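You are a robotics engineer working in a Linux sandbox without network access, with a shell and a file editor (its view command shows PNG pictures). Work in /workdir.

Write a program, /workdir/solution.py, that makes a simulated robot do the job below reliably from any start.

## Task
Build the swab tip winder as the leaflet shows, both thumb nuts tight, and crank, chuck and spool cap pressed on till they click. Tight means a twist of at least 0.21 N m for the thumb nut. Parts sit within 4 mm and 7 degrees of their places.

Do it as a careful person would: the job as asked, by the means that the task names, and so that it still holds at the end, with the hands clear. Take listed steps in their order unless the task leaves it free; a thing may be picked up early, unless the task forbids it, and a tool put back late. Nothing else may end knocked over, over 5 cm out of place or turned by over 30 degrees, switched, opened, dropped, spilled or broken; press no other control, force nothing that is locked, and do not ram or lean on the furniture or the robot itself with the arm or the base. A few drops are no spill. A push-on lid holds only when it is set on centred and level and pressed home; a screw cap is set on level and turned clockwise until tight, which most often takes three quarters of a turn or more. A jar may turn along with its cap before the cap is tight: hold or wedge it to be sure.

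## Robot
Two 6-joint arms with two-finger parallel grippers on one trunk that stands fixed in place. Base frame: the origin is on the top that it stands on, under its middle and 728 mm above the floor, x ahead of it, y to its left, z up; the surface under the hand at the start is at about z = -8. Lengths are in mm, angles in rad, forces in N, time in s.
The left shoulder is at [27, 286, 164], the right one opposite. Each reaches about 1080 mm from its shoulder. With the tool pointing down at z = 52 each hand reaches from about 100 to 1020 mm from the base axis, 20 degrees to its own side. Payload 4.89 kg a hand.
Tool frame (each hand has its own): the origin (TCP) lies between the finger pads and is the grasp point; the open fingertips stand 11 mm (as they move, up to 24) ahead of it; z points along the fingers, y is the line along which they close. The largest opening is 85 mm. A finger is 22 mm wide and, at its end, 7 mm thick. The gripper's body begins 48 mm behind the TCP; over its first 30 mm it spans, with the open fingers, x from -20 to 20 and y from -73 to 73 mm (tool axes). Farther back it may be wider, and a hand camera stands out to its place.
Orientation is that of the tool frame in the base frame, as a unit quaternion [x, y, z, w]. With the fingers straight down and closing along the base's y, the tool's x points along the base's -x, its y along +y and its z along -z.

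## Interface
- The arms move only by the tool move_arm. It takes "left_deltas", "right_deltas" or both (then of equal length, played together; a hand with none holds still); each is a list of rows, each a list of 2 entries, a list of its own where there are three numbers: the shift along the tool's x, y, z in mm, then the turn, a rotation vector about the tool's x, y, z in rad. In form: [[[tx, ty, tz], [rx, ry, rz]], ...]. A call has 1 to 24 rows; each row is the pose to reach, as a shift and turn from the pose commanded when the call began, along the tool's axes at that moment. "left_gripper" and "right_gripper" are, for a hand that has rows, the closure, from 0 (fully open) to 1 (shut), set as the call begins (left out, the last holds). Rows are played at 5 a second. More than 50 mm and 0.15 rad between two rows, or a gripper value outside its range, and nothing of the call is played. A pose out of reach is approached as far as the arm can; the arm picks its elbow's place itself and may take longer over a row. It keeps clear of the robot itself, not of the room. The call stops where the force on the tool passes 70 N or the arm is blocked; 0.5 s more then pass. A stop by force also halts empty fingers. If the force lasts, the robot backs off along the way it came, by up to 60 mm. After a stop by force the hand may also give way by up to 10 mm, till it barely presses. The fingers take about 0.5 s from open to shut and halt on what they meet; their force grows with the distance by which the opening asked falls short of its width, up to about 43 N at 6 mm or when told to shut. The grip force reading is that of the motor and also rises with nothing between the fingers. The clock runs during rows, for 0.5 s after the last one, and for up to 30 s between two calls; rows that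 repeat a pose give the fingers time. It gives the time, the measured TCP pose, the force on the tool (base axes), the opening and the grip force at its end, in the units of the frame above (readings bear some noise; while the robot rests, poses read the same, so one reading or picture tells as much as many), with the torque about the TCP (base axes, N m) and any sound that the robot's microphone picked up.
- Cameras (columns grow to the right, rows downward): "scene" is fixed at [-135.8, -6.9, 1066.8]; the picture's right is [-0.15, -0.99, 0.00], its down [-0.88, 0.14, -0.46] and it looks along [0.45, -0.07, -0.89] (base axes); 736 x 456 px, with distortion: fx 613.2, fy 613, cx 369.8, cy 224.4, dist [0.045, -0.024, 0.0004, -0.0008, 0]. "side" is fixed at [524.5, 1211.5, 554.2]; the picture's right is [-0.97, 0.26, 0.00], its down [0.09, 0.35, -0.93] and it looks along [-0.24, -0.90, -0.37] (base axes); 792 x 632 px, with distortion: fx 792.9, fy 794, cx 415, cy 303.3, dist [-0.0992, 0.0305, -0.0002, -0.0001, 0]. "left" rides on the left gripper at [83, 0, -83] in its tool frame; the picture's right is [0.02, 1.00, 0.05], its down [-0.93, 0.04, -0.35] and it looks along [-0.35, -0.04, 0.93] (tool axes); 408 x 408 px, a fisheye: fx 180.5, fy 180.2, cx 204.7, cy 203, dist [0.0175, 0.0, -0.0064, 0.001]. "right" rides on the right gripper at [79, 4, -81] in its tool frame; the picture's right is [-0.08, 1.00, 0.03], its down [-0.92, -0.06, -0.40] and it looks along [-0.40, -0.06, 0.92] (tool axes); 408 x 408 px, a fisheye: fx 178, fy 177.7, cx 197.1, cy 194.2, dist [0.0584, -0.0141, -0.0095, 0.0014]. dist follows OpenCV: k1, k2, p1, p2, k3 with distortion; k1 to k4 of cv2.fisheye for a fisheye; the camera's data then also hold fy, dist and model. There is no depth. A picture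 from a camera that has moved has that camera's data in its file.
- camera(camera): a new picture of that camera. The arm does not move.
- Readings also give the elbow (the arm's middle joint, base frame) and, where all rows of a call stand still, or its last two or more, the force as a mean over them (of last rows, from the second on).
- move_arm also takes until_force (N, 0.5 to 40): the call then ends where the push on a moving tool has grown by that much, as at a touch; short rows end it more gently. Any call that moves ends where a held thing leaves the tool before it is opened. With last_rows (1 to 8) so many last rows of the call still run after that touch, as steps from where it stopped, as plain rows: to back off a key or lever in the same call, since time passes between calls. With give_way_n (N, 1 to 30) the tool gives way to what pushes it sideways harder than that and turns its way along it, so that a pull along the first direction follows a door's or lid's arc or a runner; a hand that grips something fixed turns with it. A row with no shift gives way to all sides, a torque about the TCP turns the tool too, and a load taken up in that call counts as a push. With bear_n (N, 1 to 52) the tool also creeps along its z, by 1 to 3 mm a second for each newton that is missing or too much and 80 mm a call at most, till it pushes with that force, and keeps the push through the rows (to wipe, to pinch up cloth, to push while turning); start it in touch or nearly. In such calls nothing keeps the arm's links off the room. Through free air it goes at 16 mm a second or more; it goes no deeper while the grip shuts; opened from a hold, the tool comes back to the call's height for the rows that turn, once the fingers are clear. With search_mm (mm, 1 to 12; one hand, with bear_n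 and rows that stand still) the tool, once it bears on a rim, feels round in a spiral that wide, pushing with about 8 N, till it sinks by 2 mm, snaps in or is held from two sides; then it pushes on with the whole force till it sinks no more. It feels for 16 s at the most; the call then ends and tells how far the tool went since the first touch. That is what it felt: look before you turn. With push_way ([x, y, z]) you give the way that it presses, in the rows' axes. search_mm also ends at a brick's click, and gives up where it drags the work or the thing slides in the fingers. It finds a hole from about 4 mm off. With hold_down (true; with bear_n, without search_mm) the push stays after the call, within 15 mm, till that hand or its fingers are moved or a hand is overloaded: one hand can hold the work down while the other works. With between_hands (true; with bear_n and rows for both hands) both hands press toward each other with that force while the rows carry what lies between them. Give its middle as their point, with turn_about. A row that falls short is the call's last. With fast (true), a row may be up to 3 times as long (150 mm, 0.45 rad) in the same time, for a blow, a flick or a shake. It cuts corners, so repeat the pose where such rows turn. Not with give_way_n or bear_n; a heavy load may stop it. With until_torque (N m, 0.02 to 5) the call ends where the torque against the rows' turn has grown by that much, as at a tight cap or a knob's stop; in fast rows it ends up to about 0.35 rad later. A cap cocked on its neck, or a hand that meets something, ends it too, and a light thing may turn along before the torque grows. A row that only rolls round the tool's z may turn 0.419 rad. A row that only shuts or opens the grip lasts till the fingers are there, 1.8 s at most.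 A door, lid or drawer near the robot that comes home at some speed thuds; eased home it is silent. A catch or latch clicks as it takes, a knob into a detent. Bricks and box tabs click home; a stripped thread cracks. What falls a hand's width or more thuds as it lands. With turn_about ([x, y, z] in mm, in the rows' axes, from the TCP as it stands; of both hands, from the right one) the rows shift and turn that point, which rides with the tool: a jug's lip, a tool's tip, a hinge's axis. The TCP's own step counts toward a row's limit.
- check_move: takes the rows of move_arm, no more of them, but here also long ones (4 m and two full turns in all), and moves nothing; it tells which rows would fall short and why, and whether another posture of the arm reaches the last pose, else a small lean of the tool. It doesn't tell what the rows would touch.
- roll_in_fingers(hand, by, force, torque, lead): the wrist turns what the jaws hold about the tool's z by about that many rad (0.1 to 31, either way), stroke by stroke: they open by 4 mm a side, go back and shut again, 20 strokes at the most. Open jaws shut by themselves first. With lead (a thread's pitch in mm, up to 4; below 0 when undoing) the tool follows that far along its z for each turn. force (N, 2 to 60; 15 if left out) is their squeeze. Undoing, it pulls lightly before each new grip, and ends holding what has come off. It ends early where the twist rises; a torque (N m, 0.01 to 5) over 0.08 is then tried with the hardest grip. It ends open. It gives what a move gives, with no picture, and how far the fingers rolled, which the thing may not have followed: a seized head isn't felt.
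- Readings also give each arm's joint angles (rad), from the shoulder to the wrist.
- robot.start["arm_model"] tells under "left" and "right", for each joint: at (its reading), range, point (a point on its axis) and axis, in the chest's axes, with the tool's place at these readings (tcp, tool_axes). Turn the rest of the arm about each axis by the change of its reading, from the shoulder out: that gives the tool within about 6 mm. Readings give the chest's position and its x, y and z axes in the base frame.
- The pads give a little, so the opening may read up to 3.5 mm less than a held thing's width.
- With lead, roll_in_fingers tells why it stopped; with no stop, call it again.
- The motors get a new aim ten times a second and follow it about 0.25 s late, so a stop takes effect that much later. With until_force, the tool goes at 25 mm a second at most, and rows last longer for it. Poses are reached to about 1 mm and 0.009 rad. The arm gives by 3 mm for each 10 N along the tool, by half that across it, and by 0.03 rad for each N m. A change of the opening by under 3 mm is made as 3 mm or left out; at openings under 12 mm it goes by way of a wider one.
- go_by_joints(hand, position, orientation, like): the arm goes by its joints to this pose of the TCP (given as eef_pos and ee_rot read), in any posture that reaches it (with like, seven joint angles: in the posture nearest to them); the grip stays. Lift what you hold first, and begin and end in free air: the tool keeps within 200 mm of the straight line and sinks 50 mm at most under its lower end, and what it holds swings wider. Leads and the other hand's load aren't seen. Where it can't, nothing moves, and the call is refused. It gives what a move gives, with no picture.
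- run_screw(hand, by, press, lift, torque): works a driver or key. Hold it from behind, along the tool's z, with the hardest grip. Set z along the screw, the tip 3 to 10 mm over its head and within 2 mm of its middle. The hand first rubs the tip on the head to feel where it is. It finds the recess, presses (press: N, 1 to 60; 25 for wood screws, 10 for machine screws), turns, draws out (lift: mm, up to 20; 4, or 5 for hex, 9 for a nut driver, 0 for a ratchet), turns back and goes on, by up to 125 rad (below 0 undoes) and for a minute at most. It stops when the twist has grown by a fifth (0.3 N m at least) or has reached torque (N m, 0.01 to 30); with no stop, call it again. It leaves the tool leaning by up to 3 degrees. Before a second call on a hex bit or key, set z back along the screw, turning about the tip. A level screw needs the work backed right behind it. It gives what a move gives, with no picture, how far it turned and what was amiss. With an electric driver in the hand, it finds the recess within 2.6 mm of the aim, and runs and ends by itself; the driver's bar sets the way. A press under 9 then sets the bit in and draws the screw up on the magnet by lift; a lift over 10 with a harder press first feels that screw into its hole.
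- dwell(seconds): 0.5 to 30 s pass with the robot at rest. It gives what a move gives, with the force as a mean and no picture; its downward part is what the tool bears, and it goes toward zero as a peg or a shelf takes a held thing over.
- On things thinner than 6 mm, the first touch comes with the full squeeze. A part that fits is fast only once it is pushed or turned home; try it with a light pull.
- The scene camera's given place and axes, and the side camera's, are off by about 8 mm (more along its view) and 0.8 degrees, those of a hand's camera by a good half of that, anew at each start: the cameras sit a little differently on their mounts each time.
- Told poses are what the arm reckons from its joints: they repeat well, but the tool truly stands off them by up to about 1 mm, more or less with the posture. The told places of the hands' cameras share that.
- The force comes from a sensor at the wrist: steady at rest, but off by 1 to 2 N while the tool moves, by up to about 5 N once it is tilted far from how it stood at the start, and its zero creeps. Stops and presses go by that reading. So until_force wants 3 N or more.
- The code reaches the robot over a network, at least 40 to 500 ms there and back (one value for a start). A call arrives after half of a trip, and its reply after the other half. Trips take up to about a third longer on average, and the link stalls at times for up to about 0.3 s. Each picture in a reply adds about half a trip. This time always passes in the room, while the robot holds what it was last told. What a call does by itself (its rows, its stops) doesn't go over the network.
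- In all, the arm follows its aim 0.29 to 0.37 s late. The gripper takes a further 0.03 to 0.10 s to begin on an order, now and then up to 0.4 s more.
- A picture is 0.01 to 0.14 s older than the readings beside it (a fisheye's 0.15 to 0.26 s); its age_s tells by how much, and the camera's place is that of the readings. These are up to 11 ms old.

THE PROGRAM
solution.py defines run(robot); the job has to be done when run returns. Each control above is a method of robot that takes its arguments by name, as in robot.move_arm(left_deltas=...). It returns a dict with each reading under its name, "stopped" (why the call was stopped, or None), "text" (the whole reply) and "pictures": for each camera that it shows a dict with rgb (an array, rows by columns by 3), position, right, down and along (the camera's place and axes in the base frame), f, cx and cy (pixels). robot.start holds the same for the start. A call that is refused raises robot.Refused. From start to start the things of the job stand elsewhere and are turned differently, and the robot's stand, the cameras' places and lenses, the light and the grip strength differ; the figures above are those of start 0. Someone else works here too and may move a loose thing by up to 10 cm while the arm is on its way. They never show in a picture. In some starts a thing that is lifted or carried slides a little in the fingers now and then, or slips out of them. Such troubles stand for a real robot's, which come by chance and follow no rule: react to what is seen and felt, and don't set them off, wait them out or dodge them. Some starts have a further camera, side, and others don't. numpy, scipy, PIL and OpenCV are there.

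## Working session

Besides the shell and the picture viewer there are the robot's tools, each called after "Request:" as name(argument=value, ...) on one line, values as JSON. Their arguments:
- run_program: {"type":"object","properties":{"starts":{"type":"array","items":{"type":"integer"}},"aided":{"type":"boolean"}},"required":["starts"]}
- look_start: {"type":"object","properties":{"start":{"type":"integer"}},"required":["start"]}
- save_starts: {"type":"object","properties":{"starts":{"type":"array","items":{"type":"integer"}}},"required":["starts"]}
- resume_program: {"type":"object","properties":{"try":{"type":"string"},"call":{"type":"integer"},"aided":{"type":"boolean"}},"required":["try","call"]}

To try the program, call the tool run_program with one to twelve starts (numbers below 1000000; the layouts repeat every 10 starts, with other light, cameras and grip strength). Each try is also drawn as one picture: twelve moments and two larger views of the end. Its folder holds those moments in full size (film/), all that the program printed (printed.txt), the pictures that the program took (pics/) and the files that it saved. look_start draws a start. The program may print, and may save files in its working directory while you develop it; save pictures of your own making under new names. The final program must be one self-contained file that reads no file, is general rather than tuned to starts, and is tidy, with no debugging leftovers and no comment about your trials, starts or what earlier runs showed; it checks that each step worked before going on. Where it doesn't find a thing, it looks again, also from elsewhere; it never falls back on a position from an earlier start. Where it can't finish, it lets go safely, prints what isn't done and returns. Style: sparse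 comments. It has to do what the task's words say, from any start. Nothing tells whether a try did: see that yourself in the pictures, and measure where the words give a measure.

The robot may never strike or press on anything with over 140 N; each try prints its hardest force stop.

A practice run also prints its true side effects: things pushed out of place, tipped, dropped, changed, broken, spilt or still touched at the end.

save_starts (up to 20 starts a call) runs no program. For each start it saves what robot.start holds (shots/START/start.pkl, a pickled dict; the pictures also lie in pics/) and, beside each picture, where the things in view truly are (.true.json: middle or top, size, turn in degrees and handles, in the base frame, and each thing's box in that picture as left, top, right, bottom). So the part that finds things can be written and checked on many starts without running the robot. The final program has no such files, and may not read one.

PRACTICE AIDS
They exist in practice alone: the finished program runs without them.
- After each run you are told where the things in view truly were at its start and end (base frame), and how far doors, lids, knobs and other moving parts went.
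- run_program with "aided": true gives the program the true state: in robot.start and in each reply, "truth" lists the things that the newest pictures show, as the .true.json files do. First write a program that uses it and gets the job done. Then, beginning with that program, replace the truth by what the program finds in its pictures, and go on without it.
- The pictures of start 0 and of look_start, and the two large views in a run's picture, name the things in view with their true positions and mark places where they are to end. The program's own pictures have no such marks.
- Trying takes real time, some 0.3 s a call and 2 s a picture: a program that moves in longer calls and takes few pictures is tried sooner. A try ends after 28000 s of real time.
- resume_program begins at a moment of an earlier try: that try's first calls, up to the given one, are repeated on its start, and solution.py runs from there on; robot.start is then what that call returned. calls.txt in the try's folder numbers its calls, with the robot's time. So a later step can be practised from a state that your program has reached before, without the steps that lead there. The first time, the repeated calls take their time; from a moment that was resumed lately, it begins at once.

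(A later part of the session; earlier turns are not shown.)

```bash
cd /workdir/dev; cat src/g_find.py src/h_plan.py
```

```text
# ---------------------------------------------------------------- finding parts

DOT = 1.5
RACKS = {BRIDGE: (-340, 45, -7), POST: (335, 45, 17)}


def resting(kind, scale, up, yaw, point):
    """Pose of a part that lies with this direction up and its middle over the point of a level surface."""
    T = pose(turn=(0, 0, yaw)) @ inv(frame((0, 0, 0), np.cross(EY, up) + 1e-6 * EX, up))
    middle, foot = apply(T, scale * kind.shape.middle), apply(T, scale * kind.shape.hull)[:, 2].min()
    return pose(np.asarray(point) - (middle[0], middle[1], foot)) @ T


@lru_cache(maxsize=None)
def attitudes(kind):
    """Rotations in which a loose part is likely to be met."""
    found = []
    propped = tilts(28, 58) if kind.is_round else [unit((x, side, z)) for side in (-1, 1) for x, z in ((0.3, 0.35), (-0.6, -0.3))]
    for up in kind.rests + (propped if kind.tones else []):
        sweep = 2 * PI * kind.shape.size * (abs(up[0]) if kind.is_round else 1)
        yaws = 2 * PI * spread(1 + int(sweep / (8 if kind.tones else 5)))
        yaws = yaws[yaws < PI] if kind.ends_alike and (abs(up[2]) < 0.01 or not kind.is_round) else yaws
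        found += [resting(kind, 1, up, yaw, (0, 0, 0))[:3, :3] for yaw in yaws]
    return found


@lru_cache(maxsize=2000)
def aspect(shape, direction):
    """What shows of a shape from one side: edge points, tangents, weights; coloured points, their tones, weights."""
    eye = shape.middle + 220 * unit(direction)
    points, tangents, trust = shape.edges(eye)
    area = shape.areas * dot(shape.normals, unit(eye - shape.points))
    faces = np.flatnonzero((area > 0) & np.isin(shape.colours, TONES))
    shuffle = np.random.default_rng(0).permutation
    area *= max(1, len(faces) / 140) / (0.8 * shape.size)
    faces, lines = shuffle(faces)[:140], shuffle(len(points))[:110]
    faces = faces[~shape.hidden(shape.points[faces], eye)]
    return (points[lines], tangents[lines], trust[lines] * len(points) / len(lines),
            shape.points[faces], np.array([TONES.index(c) for c in shape.colours[faces]], int), area[faces])


def seen_from(shape, R, sight):
    return aspect(shape, tuple((7 * unit(sight @ R)).round()))


class Patch:
    """A picture redrawn on the level plane through a spot, as layers of colour and edge direction."""

    def __init__(self, view, spot, half):
        self.eye, self.spot, self.half = view.eye, spot, int(half / DOT)
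        ticks = DOT * np.arange(-self.half, self.half + 1)
        pixels = view.project(spot + ticks[:, None, None] * EX + ticks[:, None] * EY)
        down, across = np.gradient(blur(sample(view.image, pixels), 0.8), axis=(0, 1))
        edges = ((down + 1j * across) ** 2).sum(2)
        edges *= np.clip((np.sqrt(np.abs(edges)) - 1.5) / 7, 0, 1) / (np.abs(edges) + 1e-6)
        layers = np.dstack([sample(view.tones, pixels) / np.float32(100) - 1, edges.real, edges.imag])
        self.layers = np.ascontiguousarray(np.moveaxis(layers, 2, 0) * (sample(view.free, pixels) > 0.99))

    def flatten(self, points):
        rays = points - self.eye
        return (rays[..., :2] * ((self.spot[2] - self.eye[2]) / rays[..., 2:]) + (self.eye - self.spot)[:2]) / DOT

    def match(self, shape, R, scale, middles):
        """How well the turned shape agrees with the picture with its middle at each point of a grid."""
        centre = (middles[0, 0, 0] + middles[-1, -1, -1]) / 2
        lines, tangents, trust, faces, tones, areas = seen_from(shape, R, self.eye - centre)
        lines, ahead, faces = (self.flatten(centre + scale * (p - shape.middle) @ R.T) for p in (lines, lines + 0.3 * tangents, faces))
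        normals = -trust * np.exp(2j * heading(ahead - lines))
        shifts = self.flatten(middles) - self.flatten(centre)
        span = min(int(np.abs(shifts).max()) + 1, self.half - 1)
        windows = np.lib.stride_tricks.sliding_window_view(self.layers, (2 * span + 1,) * 2, (1, 2))
        rows, columns = np.clip(np.concatenate([faces, lines, lines]).round().astype(int) + self.half - span, 0, windows.shape[1] - 1).T
        layers = np.concatenate([tones, np.repeat([-2, -1], len(lines))])
        weights = np.concatenate([areas, normals.real, normals.imag]).astype(np.float32)
        return sample(np.einsum("n,nij->ij", weights, windows[layers, rows, columns]), shifts[..., ::-1] + span) - 0.2 * trust.sum()


def appraise(views, kind, T, scale):
    """The sum of the evidence for a part at this pose, and how surely it is there, from 0 to 1."""
    middle, own = apply(T, scale * kind.shape.middle), [TONES.index(tone) for tone in kind.tones]
    edges, colours, spill, shown = np.array([[0, 0], [1.5, 1.5]]), np.zeros((len(TONES), 2)), np.array([0, 1.0]), 0.0
    for view in views:
        points, tangents, trust = kind.shape.edges(apply(inv(scaled(T, scale)), view.eye))
        offset, weight, free = match_edges(view, apply(T, scale * points), tangents @ T[:3, :3].T, 2)[2:]
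        lengthwise = np.abs(tangents[:, 0 if kind is BRIDGE else 2]) > 0.999
        edges += trust * [weight * np.exp(-offset ** 2), free] @ np.column_stack([lengthwise, ~lengthwise])
        shown = max(shown, free.mean())
        if own:
            faces, tones, areas = seen_from(kind.shape, T[:3, :3], view.eye - middle)[3:]
            pixels = view.project(apply(T, scale * faces))
            areas = areas * (sample(view.free, pixels) > 0.99)
            np.add.at(colours, tones, np.column_stack([areas * sample(view.tones, pixels)[np.arange(len(tones)), tones] / 200, areas]))
            pixels = view.project(apply(frame(middle, (0.3, 0.5, 0), view.eye - middle), ring(kind.shape.size + 3, 0, 24)[0]))
            spill += sample(view.tones, pixels)[:, own[0]] / 200 @ sample(view.free, pixels), sample(view.free, pixels).sum()
    sure, edges = (0.9 if kind is BRIDGE else 1.1) * np.sqrt(np.prod(edges[0] / edges[1])), edges.sum(1)
    if own:
        shares = colours[own, 0] / (colours[own, 1] + 0.1)
        sure = np.sqrt(1.1 * edges[0] / edges[1]) * np.average(shares, weights=np.sqrt(colours[own, 1] + 1e-6)) * max(0, 1 - 1.3 * spill[0] / spill[1])
    return edges @ (1.5, -0.35) + colours.sum(0) @ (2, -1), sure * min(1, shown / 0.6)


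def best_views(views, spot, count):
    """The pictures that show the spot closest and from the most different sides."""
    around, chosen = spot + ring(10, 0, 8)[0], []
    sights = np.array([v.eye - spot for v in views]).reshape(-1, 3)
    worth = [sample(v.free, v.project(around)).mean() for v in views] * unit(sights)[:, 2] * (200 / norm(sights)) ** 1.5
    worth[worth < 0.12] = 0
    while len(chosen) < count and worth.any():
        k = worth.argmax()
        chosen.append(views[k])
        worth *= np.minimum(1, 0.3 + 1.5 * norm(unit(sights) - unit(sights[k])))
        worth[k] = 0
    return chosen


def settled(kind, T, scale):
    """The nearest pose in which the part could rest on a level surface."""
    up = T[2, :3]
    rests = np.array(kind.rests + [-r for r in kind.rests if kind.ends_alike])
    if kind.is_round:
        rests = np.abs(rests[:, :1]) * level(heading(up)) + rests * EZ
    rest = T[:3, :3] @ rests[np.argmax(rests @ up)]
    return turned(T, unit(np.cross(rest, EZ)) * angle(rest, EZ), apply(T, scale * kind.shape.middle))


class Scene:
    """The pictures of one spot, with the other parts blanked out, in which a part of one kind is sought."""

    def __init__(self, bench, views, kind, spot, part=None):
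        self.bench, self.kind, self.spot, self.scale, self.relief = bench, kind, spot, bench.scale, bench.relief(part)
        others = [p for p in bench.parts if p is not part and norm(p.pose[:3, 3] - spot) < kind.shape.size + 170]
        points, colours = bench.speckle(others)
        alike = np.isin(colours, kind.tones) if kind.tones else points[:, 2] > spot[2] if kind is BRIDGE else np.isin(colours, ("steel", "white"))
        self.views = best_views([v.without(points[alike | (norm(points - v.eye) < norm(spot - v.eye)) & (kind is not BRIDGE)])
                                 for v in best_views(views, spot, 7)], spot, 5)

    def fit(self, T, at_rest):
        """Fits a pose to the edges, either as resting on the level or as propped up; gives pose, evidence and sureness."""
        kind, scale, floor = self.kind, self.scale, self.bench.floor
        T = settled(kind, T, scale) if at_rest else T
        cloud = apply(T, scale * kind.shape.hull)
        even, drop = self.relief.at(cloud, 4).max() < floor.at(cloud, -4).min() + 1.5, floor.gap(cloud, -4)
        if at_rest:
            T, slack = raised(T, -drop * (abs(drop) < 7)), (3, 3, 0.7 if even else 2, 0, 0, 0.15)
        else:
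            slack = (3, 3, 3, 0.2, 0.2, 0.2)
        T = fit_edges(self.views, kind.shape, T, scale, slack, (4, 3, 2, 1.5))[0]
        cloud = apply(T, scale * kind.shape.hull)
        astray = max(0, -floor.gap(cloud, -4) - 1.5) + max(0, self.relief.gap(cloud, 4) - 1.5)
        odds = np.exp(-astray / 20) * (1 if at_rest else 0.7 if even else 0.88) * (1 if kind.ends_alike else 1 + 0.03 * T[2, 2])
        evidence, sure = appraise(self.views, kind, T, scale)
        return T, evidence * odds, sure * np.exp(-astray / 20)

    def refit(self, *poses):
        return max((self.fit(T, at_rest) for T in poses for at_rest in (True, False)), key=lambda found: found[1])

    def search(self, leeway, *guesses):
        """The best fit among all the ways the part may lie with its middle that near the spot."""
        kind, shape, spot, scale = self.kind, self.kind.shape, self.spot, self.scale
        if not self.views:
            return pose(spot), 0.0, 0.0
        patches = [Patch(view, spot, 1.5 * shape.size + leeway + 30) for view in self.views[:4]]
        ticks = np.arange(-leeway, leeway + 1, 2.0)
        plane = spot * (1, 1, 0) + ticks[:, None, None] * EX + ticks[:, None] * EY
        low, high = self.bench.floor.at(plane, -16).min(), self.relief.at(plane, 80 if kind is BRIDGE else 16).max()
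        feet = np.arange(np.clip(spot[2] - shape.size - 12, low, high), np.clip(spot[2] + 8, low, high) + 2, 3.0)

        def attempt(R):
            middles = plane + (feet - scale * ((shape.creases[:, 0] - shape.middle) @ R[2]).min())[:, None, None, None] * EZ
            scores = sum(patch.match(shape, R, scale, middles) for patch in patches)
            T = np.eye(4)
            T[:3] = np.column_stack([R, middles.reshape(-1, 3)[scores.argmax()] - scale * R @ shape.middle])
            return T, scores.max()

        tried, leaders = sorted(map(attempt, attitudes(kind)), key=lambda found: -found[1]), []
        for T, score in tried:
            if len(leaders) < 4 and all(norm((T - L)[:3, 2 * kind.is_round:3].T).max() > 0.6 and score > 0.6 * tried[0][1] for L in leaders):
                for spin in np.geomspace(6, 1.5, 12 if leaders else 36) / shape.size:
                    nudge = pose(turn=spin * self.bench.rig.random.normal(size=3))[:3, :3]
                    T, score = max((T, score), attempt(nudge @ T[:3, :3]), key=lambda found: found[1])
                leaders.append(T)
        if kind is BRIDGE:
            leaders = [self.refit(*leaders)[0] @ pose(turn=(0, 0, a)) for a in (0, PI)]
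        return self.refit(*leaders, next(T for T, _ in tried if T[2, 2] > 0.99), *guesses)


def colour_spots(bench, views):
    """For each tone, the places where the pictures agree on a blob of it, the strongest first."""
    plane = Relief.grid()[::2, ::2]
    inside, heights = bench.in_reach(plane), bench.table + np.arange(10, 95, 12)
    blobs = []
    for z in heights:
        total, weights = np.zeros(inside.shape + (len(TONES),), np.float32), np.full(inside.shape + (1,), 0.05, np.float32)
        for view in views:
            near = inside & (norm((plane - view.eye)[..., :2]) < 1.25 * (view.eye[2] - z))
            if near.any():
                points = plane[near] + z * EZ
                pixels = view.project(points)
                weight = (sample(view.free, pixels) * (200 / norm(points - view.eye)) ** 3)[:, None]
                total[near] += weight * sample(view.tones, pixels) / 200
                weights[near] += weight
        blobs.append(blur((total / weights) ** 2, 1.4) - blur((total / weights) ** 2, 6))
    spots = {}
    for tone, volume in zip(TONES, np.moveaxis(np.array(blobs), 3, 0)):
        flat = volume.max(0)
        rows, columns = np.nonzero((flat == ndimage.maximum_filter(flat, 9)) & (flat > 0.03))
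        found = plane[rows, columns] + heights[volume.argmax(0)[rows, columns], None] * EZ
        spots[tone] = found[np.argsort(-flat[rows, columns])]
    return spots


def look_alike(*kinds):
    hues = [HUES[tone][0] for kind in kinds for tone in kind.tones if tone in HUES]
    return len(hues) == 2 and np.ptp(hues) < 0.6


def hunt(bench, views, kind, spots, near, rivals, extent):
    """Looks for one more part of this kind at the blobs of its colours; a colourless one in its rack and all round a point."""
    rack = apply(bench.rig.bench, bench.scale * np.array(RACKS.get(kind, -99 * EZ)))
    if kind.tones:
        points, colours = bench.speckle(bench.parts)
        lists = [[s for s in spots[tone] if norm((points[colours == tone] - s) * (1, 1, 0.3)).min(initial=99) > 7][:6] for tone in kind.tones]
        places, leeway = [s for group in itertools.zip_longest(*lists) for s in group if s is not None], 30 if kind is RED else 24
    else:
        steps = 56.0 * np.array(sorted(itertools.product(range(-18, 19), range(-18, 19), [0]), key=norm))
        places, leeway = near + steps[norm(steps) < extent], 32
        places[:, 2] = bench.floor.at(places) + 10
        places = [rack, *places[bench.in_reach(places)]]
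    best = None, 0.0
    for spot in places:
        T, evidence, sure = Scene(bench, views, kind, spot).search(leeway)
        middle = apply(T, bench.scale * kind.shape.middle)
        sure += 0.12 * (norm(middle - rack) < 6) - 0.1 * sum(k is kind and norm(middle - p) < 30 for k, p in bench.phantoms)
        if (sure > max(best[1], 0.33) and bench.in_reach(middle)
                and all(Scene(bench, views, k, middle).search(max(10, k.shape.size - 8))[1] < evidence for k in rivals)):
            best = T, sure
        if best[1] > (0.57 if kind.tones else 0.48):
            break
    return best


class Stock:
    """Keeps track of where the loose parts are."""
    ORDER = [SPOOL, CUP, IDLER, RED, BLUE, CRANK, CAP, NUT, CHUCK, BRIDGE, POST, SLEEVE]

    def __init__(self, bench):
        self.bench = bench
        self.lost = [Part(step.kind, bench.plate @ pose(bench.scale * np.array(RACKS.get(step.kind, EZ)))) for step in STEPS]

    def take(self, views, extent=210):
        """Looks for all the parts whose places are not known."""
        bench, spots = self.bench, colour_spots(self.bench, views)
        for part in sorted(self.lost, key=lambda p: self.ORDER.index(p.kind)):
            rivals = {p.kind for p in self.lost if look_alike(p.kind, part.kind)} - {part.kind}
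            T, sure = hunt(bench, views, part.kind, spots, part.last_seen, rivals, extent)
            if T is not None:
                part.pose = T
                part.last_seen = bench.middle(part) if sure > 0.55 else part.last_seen
                self.lost.remove(part)
                bench.parts.append(part)

    def lose(self, part):
        self.bench.parts.remove(part)
        self.lost.append(part)

    def dismiss(self, part):
        self.bench.phantoms.append((part.kind, self.bench.middle(part)))
        self.lose(part)

    def inspect(self, part):
        """Fits the part to new close-ups and gives these, or none if it is not there."""
        bench, spot, views = self.bench, self.bench.middle(part), []
        hand = bench.handiest(spot)
        for hand in (hand, hand, OTHER[hand]):
            views += bench.close_ups(hand, spot, 2, [view.eye - spot for view in views] or [EZ])
            T, _, sure = Scene(bench, views, part.kind, spot, part).search(14, part.pose)
            if len(views) > 2 or len(views) == 2 and (sure < 0.15 or sure > 0.5 and min(T[2, 2], part.pose[2, 2]) > 0.999):
                break
        if sure < 0.36:
            self.dismiss(part)
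            return []
        part.pose, part.doubtful = T, sure < 0.48
        if not part.doubtful:
            part.last_seen = bench.middle(part)
        return views

    def check_round(self, part, views):
        """Follows the part's neighbours if the pictures show that they have been moved."""
        bench = self.bench
        for other in [p for p in bench.parts if not p.seated and 0 < norm(bench.middle(p) - bench.middle(part)) < 170]:
            spot = bench.middle(other)
            clear = [v for v in Scene(bench, views, other.kind, spot, other).views if sample(v.free, v.project(bench.cloud(other))).mean() > 0.8]
            if clear and appraise(clear, other.kind, other.pose, bench.scale)[1] < 0.12:
                other.last_seen = spot
                self.lose(other)
                self.take(views + bench.overlook(spot + ring(70, 0, 3)[0]))

    def locate(self, kind, near):
        """The loose part of this kind nearest to a point, freshly measured."""
        bench = self.bench
        for effort in range(7):
            gone = [p for p in self.lost if p.kind is kind]
            if gone and effort < 2:
                self.take(bench.overlook(gone[0].last_seen + ring(70, 0, 4)[0]))
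            if any(p in self.lost for p in gone):
                self.take(bench.survey(35), 210 if effort < 3 else 1000)
            loose = [p for p in bench.parts if p.kind is kind and not p.seated]
            part = min(loose, key=lambda p: norm(bench.middle(p) - near), default=None)
            views = part and self.inspect(part)
            if views:
                self.check_round(part, views)
                return part
        raise Failed(f"the {kind.name} was not found")


# ---------------------------------------------------------------- planning grips

FAR = 1e3
SLANTS = np.radians([10, 20, 28, 35, 41, 48, 55, 62, 75, 90, 105, 118, 125, 132, 145, 160])
STAGES = [(x, 125, BOARD_HIGH[2]) for x in (-30, 40, -100, 110, -170, 180)]
PLAY = 6


class Grip:
    """A way to hold a part: the tool's pose in the part's frame, and the angle between their axes."""

    def __init__(self, tool, width, slant, cost):
        self.tool, self.width, self.slant, self.cost = tool, width, slant, cost


def fouls(points, width):
    """Whether points of the held part, in the tool frame, are in the way of the fingers or the palm."""
    x, y, z = np.abs(points[:, 0]), np.abs(points[:, 1]) - width / 2, points[:, 2] - tip_reach(width)
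    return np.any((x < 13) & (y > 1) & (y < 14 - z / 6) & (z < 1.5) | (x < 40) & (z < -41) & ((y > 1) | (z < -60)))


def side_grips(band, spin, rank):
    half, low, high, x = band
    line, reach = np.linspace((x, 0, low), (x, 0, high), 41), tip_reach(2 * half)
    for slant in (0, PI, *SLANTS, *-SLANTS):
        corner = (half - 1.8 - 11 * abs(np.cos(slant))) / max(abs(np.sin(slant)), 0.01)
        for depth in {min(corner, 8), 6 * abs(np.sin(slant))} if slant % PI else {0}:
            for tip in np.arange(low - 20, high + 20, max(2, (high - low) / 9) if slant else 1):
                tool = downward((x, 0, tip), spin, slant) @ pose((0, 0, depth - reach))
                across, _, along = apply(inv(tool), line).T
                cover = np.mean((np.abs(across) < 11) & (along < reach) & (along > reach - 37)) * max(1, (high - low) / 20)
                if cover > 0.28:
                    yield Grip(tool, 2 * half, abs(slant), 0.3 * rank + abs(1 - cover) + 0.01 * abs(tip - (low + high) / 2))


def end_grips(solid, scale, spin):
    length, centre = scale * np.ptp(solid.z), scale * (solid.at + (solid.z[0] + solid.z[-1]) / 2 * EZ)
    face = scale * min(solid.r[solid.z == z].max() for z in solid.z[[0, -1]])
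    for side, shift, depth in itertools.product((-1, 1), (-8, -4, 0, 4, 8), {min(max(-4, 6 - face), 2.5), 2.5, 6}):
        tool = frame(centre, level(spin + side * PI / 2), -level(spin)) @ pose((shift, 0, depth - tip_reach(length)))
        yield Grip(tool, length, PI / 2, 1.5 - 0.08 * depth + 0.05 * abs(shift))


@lru_cache(maxsize=None)
def grips(kind, scale, spin):
    found = [g for rank, band in enumerate(kind.bands) for g in side_grips(scale * np.array(band), spin, rank)]
    found += [g for solid in kind.shape.solids if isinstance(solid, Lathe)
              for turn in ([0] if kind.is_round else (-0.6, -0.3, 0, 0.3, 0.6)) for g in end_grips(solid, scale, spin + turn)]
    return [g for g in found if not fouls(apply(inv(g.tool), scale * kind.shape.hull), g.width)]


def symmetries(kind, scale, flips=True):
    spins = [pose(turn=(0, 0, a)) for a in (np.arange(24) * PI / 12 if kind.is_round else [0])]
    flip = turned(np.eye(4), (PI, 0, 0), (0, 0, scale * kind.shape.middle[2]))
    return np.array(spins + [S @ flip for S in spins if kind.ends_alike and flips])


@lru_cache(maxsize=None)
def hand_outline(width):
    points = np.concatenate([hand_points(width), hand_points(min(85, width + PLAY))])
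    low = points[:, 2] > -8
    return sparse(points[low], 2), sparse(points[~low], 9)


def in_batches(measure, poses):
    return np.concatenate([measure(batch) for batch in np.array_split(poses, 1 + len(poses) // 200)])


class Station:
    """For each hand and grip, the best tool pose at one of these like poses of a part, and its cost."""

    def __init__(self, bench, every, stances, relief, steepest=PI, extra=0.0):
        self.costs, self.tools = np.full((2, len(every)), FAR), np.zeros((2, len(every), 4, 4))
        tools = stances @ np.array([g.tool for g in every])[:, None]
        slants, widths = np.array([(g.slant, round(g.width)) for g in every]).T
        usable = (tools[..., 2, 2] < -0.45) & (np.abs(tools[..., 2, 1]) < 0.55) & (slants <= steepest)[:, None]
        costs = (extra + 0.5 * (1 + tools[..., 2, 2]) + np.abs(tools[..., 2, 1]))[usable]
        owners, tools = np.nonzero(usable)[0], tools[usable]
        for snag in bench.snags:
            costs += (norm((tools - snag)[:, :3, 3]) < 25) & (norm((tools - snag)[:, :3, :3]).max(1) < 0.3)
        for width in set(widths[owners]):
            (tips, body), these = hand_outline(width), np.flatnonzero(widths[owners] == width)
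            for points, margin, least, plenty, price in ((tips, 2, 1, 3, 0.1), (body, 6, 4, 14, 0.03), (tips, 8, -FAR, 1, 0.1)):
                gap = in_batches(lambda T: relief.gap(apply(T, points), margin), tools[these])
                costs[these] += np.where(gap > least, np.clip(price * (plenty - gap), 0, 0.3), FAR)
                these = these[gap > least]
        owners, tools, costs = (values[costs < FAR] for values in (owners, tools, costs))
        for h, hand in enumerate(HANDS):
            room = in_batches(lambda T: np.minimum(bench.elbow_room(hand, T, 50.0), bench.elbow_room(hand, raised(T, 80), 50.0)), tools)
            total = np.where(room > 4, costs + 0.9 * (1 - room / 60) ** 2 + 1e-4 * norm(tools[:, :3, 3] - ARM_ROOT * MIRROR[hand]), FAR)
            order = np.argsort(-total)
            self.costs[h, owners[order]], self.tools[h, owners[order]] = total[order], tools[order]


class Move:
    """One pick and place: to the seat if final, else to a spot where the part can be gripped better."""

    def __init__(self, hand, grip, pick, place, final):
        self.hand, self.grip, self.pick, self.place, self.final = hand, grip, pick, place, final


def free_spots(bench, relief):
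    spots = apply(scaled(bench.rig.bench, bench.scale), STAGES)
    return sorted(spots, key=lambda p: -sum(relief.gap(p[None], margin) > -3 for margin in (24, 36, 50)))


def stopovers(bench, part, relief, spots):
    """Poses in which the part could be put down at these spots, none much further from upright than it is."""
    for spot, rest in itertools.product(spots, part.kind.rests):
        for yaw in np.arange(1 if part.kind.is_round and abs(rest[2]) > 0.99 else 8) * PI / 4:
            T = resting(part.kind, bench.scale, rest, yaw + heading(bench.plate[:3, 0]), spot)
            if rest[2] > min(part.pose[2, 2], 0.9) - 0.45 and relief.gap(apply(T, bench.scale * part.kind.shape.hull), 6) > -3:
                yield T


def plan(bench, part, seat, steepest, direct=True):
    """The first move of the cheapest chain of moves that brings the part to its seat."""
    kind, scale, relief, up = part.kind, bench.scale, bench.relief(part), part.pose[2, :3]
    spins = {0} if kind.is_round else {*np.arange(4) * PI / 4, *(round(heading(u) % PI, 2) for u in kind.rests + [up])}
    every = [g for spin in spins for turn in (0, PI)[:2 - kind.is_round] for g in grips(kind, scale, spin + turn)]
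    alike, spots = symmetries(kind, scale), free_spots(bench, relief)
    # Shutting jaws swing a small lying part into line.
    skews = np.array([0, -0.35, 0.35] if kind.shape.size < 20 and abs(up[2]) < 0.3 else [0])
    here = part.pose @ pose(turn=heading(up) * kind.is_round * EZ)
    here = np.concatenate([turned(here, skew * EZ, bench.middle(part)) @ alike for skew in skews])
    for slant, stages, budget in ((0, [], 2.2), (steepest, [], 3.1), (PI, spots[:1], FAR), (PI, spots[1:3], FAR)):
        choice = [g for g in every if g.slant <= slant]
        stations = [Station(bench, choice, here, relief, extra=np.repeat(3 * np.abs(skews), len(alike))),
                    Station(bench, choice, seat @ symmetries(kind, scale, False), relief, steepest)]
        stations[1].costs += [2.0 * g.slant + FAR * (g.tool[0, 3] > 30) for g in choice]
        stations += [Station(bench, choice, T @ alike, relief) for T in stopovers(bench, part, relief, stages)]
        costs = (np.array([s.costs for s in stations]) + [g.cost / 2 for g in choice]).reshape(len(stations), -1)
        hops = 1.2 + np.array([(costs + row).min(1) for row in costs])
        hops[0, 1] += 0 if direct else FAR
        remaining = np.where(np.arange(len(stations)) == 1, 0, FAR)
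        for _ in range(3):
            remaining = np.minimum(remaining, (hops + remaining).min(1))
        to = 1 + np.argmin((hops[0] + remaining)[1:])
        if hops[0, to] + remaining[to] < budget:
            h, g = divmod(np.argmin(costs[0] + costs[to]), len(choice))
            return Move(HANDS[h], choice[g], stations[0].tools[h, g], stations[to].tools[h, g], to == 1)
    raise Failed(f"no way to take hold of the {kind.name}")
```

```bash
cd /workdir/dev; cat src/i_work.py
```

```text
# ---------------------------------------------------------------- handling a part

TWIST, THREAD_PITCH = 0.3, 1.25


class Transfer:
    """Carries out one planned move of a part."""

    def __init__(self, stock, part, move, step):
        self.stock, self.bench, self.rig = stock, stock.bench, stock.bench.rig
        self.part, self.move, self.step = part, move, step
        self.hand, self.kind, self.scale, self.width = move.hand, part.kind, stock.bench.scale, move.grip.width
        self.held, self.snaps = inv(move.grip.tool), self.rig.snaps
        self.stance = inv(self.bench.plate) @ move.place @ self.held

    @property
    def tool(self):
        return self.rig.tool(self.hand)

    @property
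    def relief(self):
        return self.bench.relief(self.part)

    @property
    def load(self):
        return apply(self.held, self.scale * self.kind.shape.hull)

    @property
    def goal(self):
        return self.bench.plate @ self.stance @ inv(self.held)

    def height(self):
        return self.tool[2, 3] - self.goal[2, 3]

    def holding(self):
        return -4.5 < self.rig.width(self.hand) - self.width < 2.5

    def clicked(self):
        return self.step.fit == "click" and (self.rig.snaps > self.snaps or self.part.caught)

    def check_hold(self):
        if not self.holding():
            raise Failed(f"the {self.kind.name} is not in the fingers")

    def opening(self, T):
        relief, widths = self.relief, [min(85, round(self.width + play)) for play in (16, 12, 9, PLAY)]
        return next((w for w in widths if relief.gap(apply(T, hand_points(w)), 6) > 1), widths[-1])

    def press(self, force, rows=8, **options):
        return self.rig.play(self.hand, [self.tool] * rows, bear_n=force, **options)

    def pick(self):
        rig, hand, part, shape = self.rig, self.hand, self.part, self.kind.shape
        pick, opening = self.move.pick, self.opening(self.move.pick)
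        back = pick @ pose((0, 0, -28))
        back = raised(back, max(0, 3 - self.relief.gap(apply(back, hand_points(opening)), 4)))[:3, 3] - pick[:3, 3]
        self.bench.make_way(hand, [pick])
        rig.travel(hand, pose(back) @ pick, self.bench.relief(), width=opening)
        view = rig.look(hand)
        T = fit_edges([view], shape, part.pose, self.scale, (1, 1), (3, 2, 1.5))[0]
        in_sight = sample(view.free, view.project(self.bench.cloud(part))).mean() > 0.5
        if in_sight and appraise([view], self.kind, T, self.scale)[1] < 0.2:
            raise Failed(f"the {self.kind.name} has moved")
        pick = T @ inv(part.pose) @ pick
        rig.line(hand, pick, 5, until_force=6)
        if norm((self.tool - pick)[:3, 3]) > 3:
            rig.line(hand, pose(back) @ pick)
            raise Failed(f"the fingers did not get round the {self.kind.name}")
        rig.grip(hand, 0)
        if not self.holding():
            self.let_go()
            raise Failed(f"the {self.kind.name} was missed")
        view, part.doubtful = rig.look(hand), False
        slack = (2, 0.7, 0, 0, 0, 0 if self.kind.is_round else 0.01)
        self.held = inv(view.tool) @ fit_edges([view], shape, view.tool @ self.held, self.scale, slack, (4, 2.5, 1.5), axes=view.tool[:3, :3])[0]

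    def watch(self):
        """Measures how the part sits in the fingers now, and where the plate is; tells whether it has kept its seat."""
        self.check_hold()
        view, pads = self.rig.look(self.hand), (tip_reach(self.width) - 8) * EZ
        axes = frame(0 * EZ, view.tool[:3, 0], apply(view.tool, pads) - view.eye)[:3, :3]

        def fit(swing):
            T = view.tool @ turned(self.held, swing * EY, pads)
            slack = (2, 0.5, 2 * (self.kind is BRIDGE), 0, 0.1 if swing else 0.01)
            T = fit_edges([view], self.kind.shape, T, self.scale, slack, (8, 5, 3, 2, 1.5), axes=axes)[0]
            return T, appraise([view], self.kind, T, self.scale)[1] - 0.09 * bool(swing)

        T, sure = max(map(fit, (0, -0.2, 0.2, -0.5, 0.5, -0.8, 0.8)), key=lambda found: found[1])
        self.part.pose, self.held = T, inv(view.tool) @ T
        self.bench.track_plate([view])
        change = self.held @ self.move.grip.tool
        return sure > 0.2 and norm(rotvec(change)) < 0.1 and norm(apply(change, pads) - pads) < 7

    def stuck(self):
        """Tries with a light pull whether a part that is near its seat has already caught there."""
        start, part = self.tool, self.part
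        if self.step.fit != "slide" and not part.caught and misfit(self.bench, part, self.step)[0] < 12:
            if self.rig.line(self.hand, raised(start, 8), 0.7, hold=0, until_force=4)["stopped"] and self.holding():
                self.rig.line(self.hand, start, 4)
                part.caught = True
        return part.caught

    def carry(self):
        rig, hand = self.rig, self.hand
        rig.line(hand, raised(self.tool, 16), 8, hold=0)
        self.check_hold()
        self.part.pose = self.tool @ self.held
        self.bench.make_way(hand, [self.goal])
        rig.travel(hand, raised(self.goal, 14 + self.move.final * self.scale * self.step.stroke), self.relief, self.load)

    def lower(self, T):
        self.rig.line(self.hand, raised(T, -12), 2, until_force=3)
        self.check_hold()
        self.let_go()

    def let_go(self):
        if self.holding():
            self.part.pose = self.tool @ self.held
        self.rig.grip(self.hand, max(self.opening(self.tool), self.rig.width(self.hand) + 4))
        self.rig.line(self.hand, self.tool @ pose((0, 0, -22)), 11, hold=0)
        self.rig.rise(self.hand, self.bench.relief())

    def sink(self):
        """Lowers the part, feeling for the hole where it lands on a rim; tells whether it went on."""
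        enough = 2.5 if self.step.fit == "slide" else self.scale * self.step.stroke - 4
        widths, before = [5, 3], np.inf
        while widths and self.height() > enough and self.holding() and not self.clicked():
            sank, before = before - self.height(), self.height()
            if sank > 1.5:
                self.rig.line(self.hand, raised(self.tool, -self.height() - 5), 2.5 if np.isinf(sank) else 1.2, until_force=5)
            else:
                self.press(10, 3, search_mm=widths.pop(), push_way=(-self.tool[2, :3]).tolist())
        if self.clicked():
            return True
        self.check_hold()
        return self.height() <= enough

    def insert(self):
        stroke = self.scale * self.step.stroke
        for _ in range(3):
            if not self.watch():
                raise Failed(f"the {self.kind.name} has shifted in the fingers")
            self.rig.line(self.hand, raised(self.goal, stroke + 4), 5, until_force=5)
            if self.sink():
                return
            self.rig.line(self.hand, raised(self.tool, stroke + 14 - self.height()), 8)
        self.bench.snags.append(self.move.place)
        raise Failed(f"the {self.kind.name} did not go into its place")

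    def tighten(self):
        rig, hand = self.rig, self.hand
        self.part.pose = self.tool @ self.held
        for _ in range(6):
            reply = rig.call("roll_in_fingers", hand=hand, by=25, force=20, torque=TWIST, lead=THREAD_PITCH * self.scale)
            tight = "torque asked" in reply["text"]
            if tight or self.height() < -2:
                break
        rig.rise(hand, self.bench.relief())
        if not tight:
            raise Failed("the thumb nut did not come tight")

    def click(self):
        rig, hand = self.rig, self.hand
        if not self.clicked():
            self.press(20)
        self.let_go()
        if self.clicked():
            return
        top = apply(self.bench.seat(self.step), self.scale * self.kind.shape.solids[0].z[-1] * EZ)
        touch = frame(top, self.tool[:3, 0], -EZ) @ pose((0, 0, -tip_reach(0)))
        rig.line(hand, raised(touch, 30))
        rig.grip(hand, 0)
        rig.line(hand, raised(touch, -4), 4, until_force=5)
        for force in (32, 42, 52):
            if not self.clicked():
                self.press(force)
        rig.line(hand, raised(touch, 30), 15)
        if not self.clicked():
            raise Failed(f"the {self.kind.name} did not click")

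    def set_aside(self):
        """Puts the held part down on a free spot of the board."""
        rig, hand, relief = self.rig, self.hand, self.relief
        rig.rise(hand, relief, self.load)
        for spot, turn in itertools.product(free_spots(self.bench, relief), (0, 0.5, -0.5, 1, -1, 1.6, -1.6)):
            T = pose(turn=turn * EZ) @ self.tool
            cloud = apply(T, np.concatenate([self.load, hand_points(round(self.width))]))
            T = pose(spot - (*cloud[:len(self.load), :2].mean(0), cloud[:, 2].min())) @ T
            clear = relief.gap(apply(T, np.concatenate([self.load, hand_points(round(self.width + PLAY))])), 4) > -1
            if clear and self.bench.elbow_room(hand, [T], 50.0)[0] > 4:
                self.bench.make_way(hand, [T])
                rig.travel(hand, raised(T, 14), relief, self.load)
                return self.lower(T)
        self.lower(raised(self.tool, -relief.gap(apply(self.tool, self.load))))

    def recover(self):
        """Leaves the hand empty and clear after a mishap with the part in it."""
        with contextlib.suppress(Failed):
            if self.holding():
                return self.set_aside()
        if self.rig.width(self.hand) > 3:
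            self.rig.line(self.hand, raised(self.tool, -self.relief.gap(apply(self.tool, self.load)) - 3), 4, until_force=4)
            return self.let_go()
        below = apply(self.tool @ self.held, self.scale * self.kind.shape.middle)
        self.part.last_seen = np.append(below[:2], self.bench.floor.at(below) + 10)
        self.stock.lose(self.part)
        self.rig.line(self.hand, raised(self.tool, 50))

    def run(self, in_place):
        try:
            self.pick()
        except Failed:
            self.bench.snags.append(self.move.pick)
            raise
        try:
            if not (in_place and self.sink() or self.stuck()):
                self.carry()
                if not self.move.final:
                    return self.lower(self.goal)
                self.insert()
        except Failed:
            self.recover()
            raise
        {"slide": self.let_go, "screw": self.tighten, "click": self.click}[self.step.fit if self.move.final else "slide"]()


# ---------------------------------------------------------------- the job

def misfit(bench, part, step):
    """How far the part is off its seat: sideways, upwards and in tilt."""
    centre = bench.scale * part.kind.shape.middle * EZ
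    offset = apply(part.pose, centre) - apply(bench.seat(step), centre)
    tilt = angle(part.pose[:3, 2], EZ)
    return norm(offset[:2]), offset[2], min(tilt, PI - tilt) if part.kind.ends_alike else tilt


def confirm(bench, part, step, hand):
    """Looks whether the part sits in its place."""
    spot = apply(bench.seat(step), bench.scale * part.kind.shape.middle)
    views = bench.close_ups(hand, spot, 2)
    if not (views and bench.track_plate(views)):
        bench.regain_plate()
    scene = Scene(bench, views, part.kind, spot, part)
    if not scene.views:
        return False
    part.pose, _, sure = scene.refit(*(raised(bench.seat(step), dz) for dz in (0, 5, 10)))
    aside, above, tilt = misfit(bench, part, step)
    return sure > 0.25 and aside < 3 and abs(above) < 3 and tilt < 0.12


def install(stock, step):
    bench, trouble, fitted = stock.bench, None, False
    for _ in range(16):
        part = stock.locate(step.kind, bench.seat(step)[:3, 3])
        aside, above, tilt = misfit(bench, part, step)
        if part.caught:
            part.pose, aside, tilt = raised(bench.seat(step), above), 0, 0
        in_place = aside < 3 and above < step.stroke - 2 and tilt < 0.15
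        if not (in_place and above < 2.5 and (fitted or step.fit == "slide")):
            try:
                seat = raised(part.pose, -above) if in_place else bench.seat(step)
                move = plan(bench, part, seat, 1.0 if step.fit == "slide" else 0.0, step.fit == "slide" or tilt < 0.15)
                Transfer(stock, part, move, step).run(in_place and move.final)
                fitted = move.final
            except Failed as mishap:
                trouble, fitted = mishap, False
                if part.doubtful:
                    stock.dismiss(part)
            if not (fitted and (confirm(bench, part, step, move.hand) or step.fit == "click")):
                continue
        part.pose, part.seated = bench.seat(step), True
        return
    raise Failed(f"the {step.kind.name} could not be fitted ({trouble})")


def run(robot):
    rig = Rig(robot)
    bench, done = Bench(rig), 0
    try:
        bench.find_plate()
        views = bench.calibrate()
        stock = Stock(bench)
        stock.take(views + bench.survey())
        for step in STEPS:
            install(stock, step)
            done += 1
    except Failed as trouble:
        print(f"Stopped: {trouble}. Not fitted: {', '.join(step.kind.name for step in STEPS[done:])}.")
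    for hand in bench.parks:
        with contextlib.suppress(Failed):
            rig.travel(hand, tool_pose(hand, bench.parks[hand][0]), bench.relief(), width=85)
```

```bash
cd /workdir; ls; ls dev | tr '\n' ' '; ls shots | tr '\n' ' '; ls shots/0 shots/0/pics; df -h /workdir | tail -1; du -sh runs
```

```text
dev
pics
runs
shots
solution.py
start0
tmp
crop.py dbg.py dbg2.py e1.py e2.py e3.py e4.py e5.py e6.py e7.py e8.py fix2r.pkl g1.py g10.py g2.py g20.py g21.py g3.py g4.py g5.py g6.py g7.py g8.py g9.py gt lib0.py lint.py m1.py m2.py m3.py meas.py mk.sh mont.py off.py p1.py p2.py p3.py p4.py p5.py p6.py p7.py p8.py src src_old1 sub.py t1.py t10.py t11.py t12.py t13.py t14.py t15.py t2.py t20.py t21.py t22.py t3.py t4.py t5.py t6.py t7.py t8.py t9.py v1.py v2.py v3.py v4.py v5.py v6.py v7.py w.sh 0 1 10 11 12 13 14 15 16 17 18 19 2 3 4 5 6 7 8 9 shots/0:
pics
start.pkl

shots/0/pics:
000_left.json
000_left.png
000_left.true.json
000_right.json
000_right.png
000_right.true.json
000_scene.json
000_scene.png
000_scene.true.json
000_side.json
000_side.png
000_side.true.json
/dev/vda        252G  5.7G   76G   7% /
4.2G	runs
```

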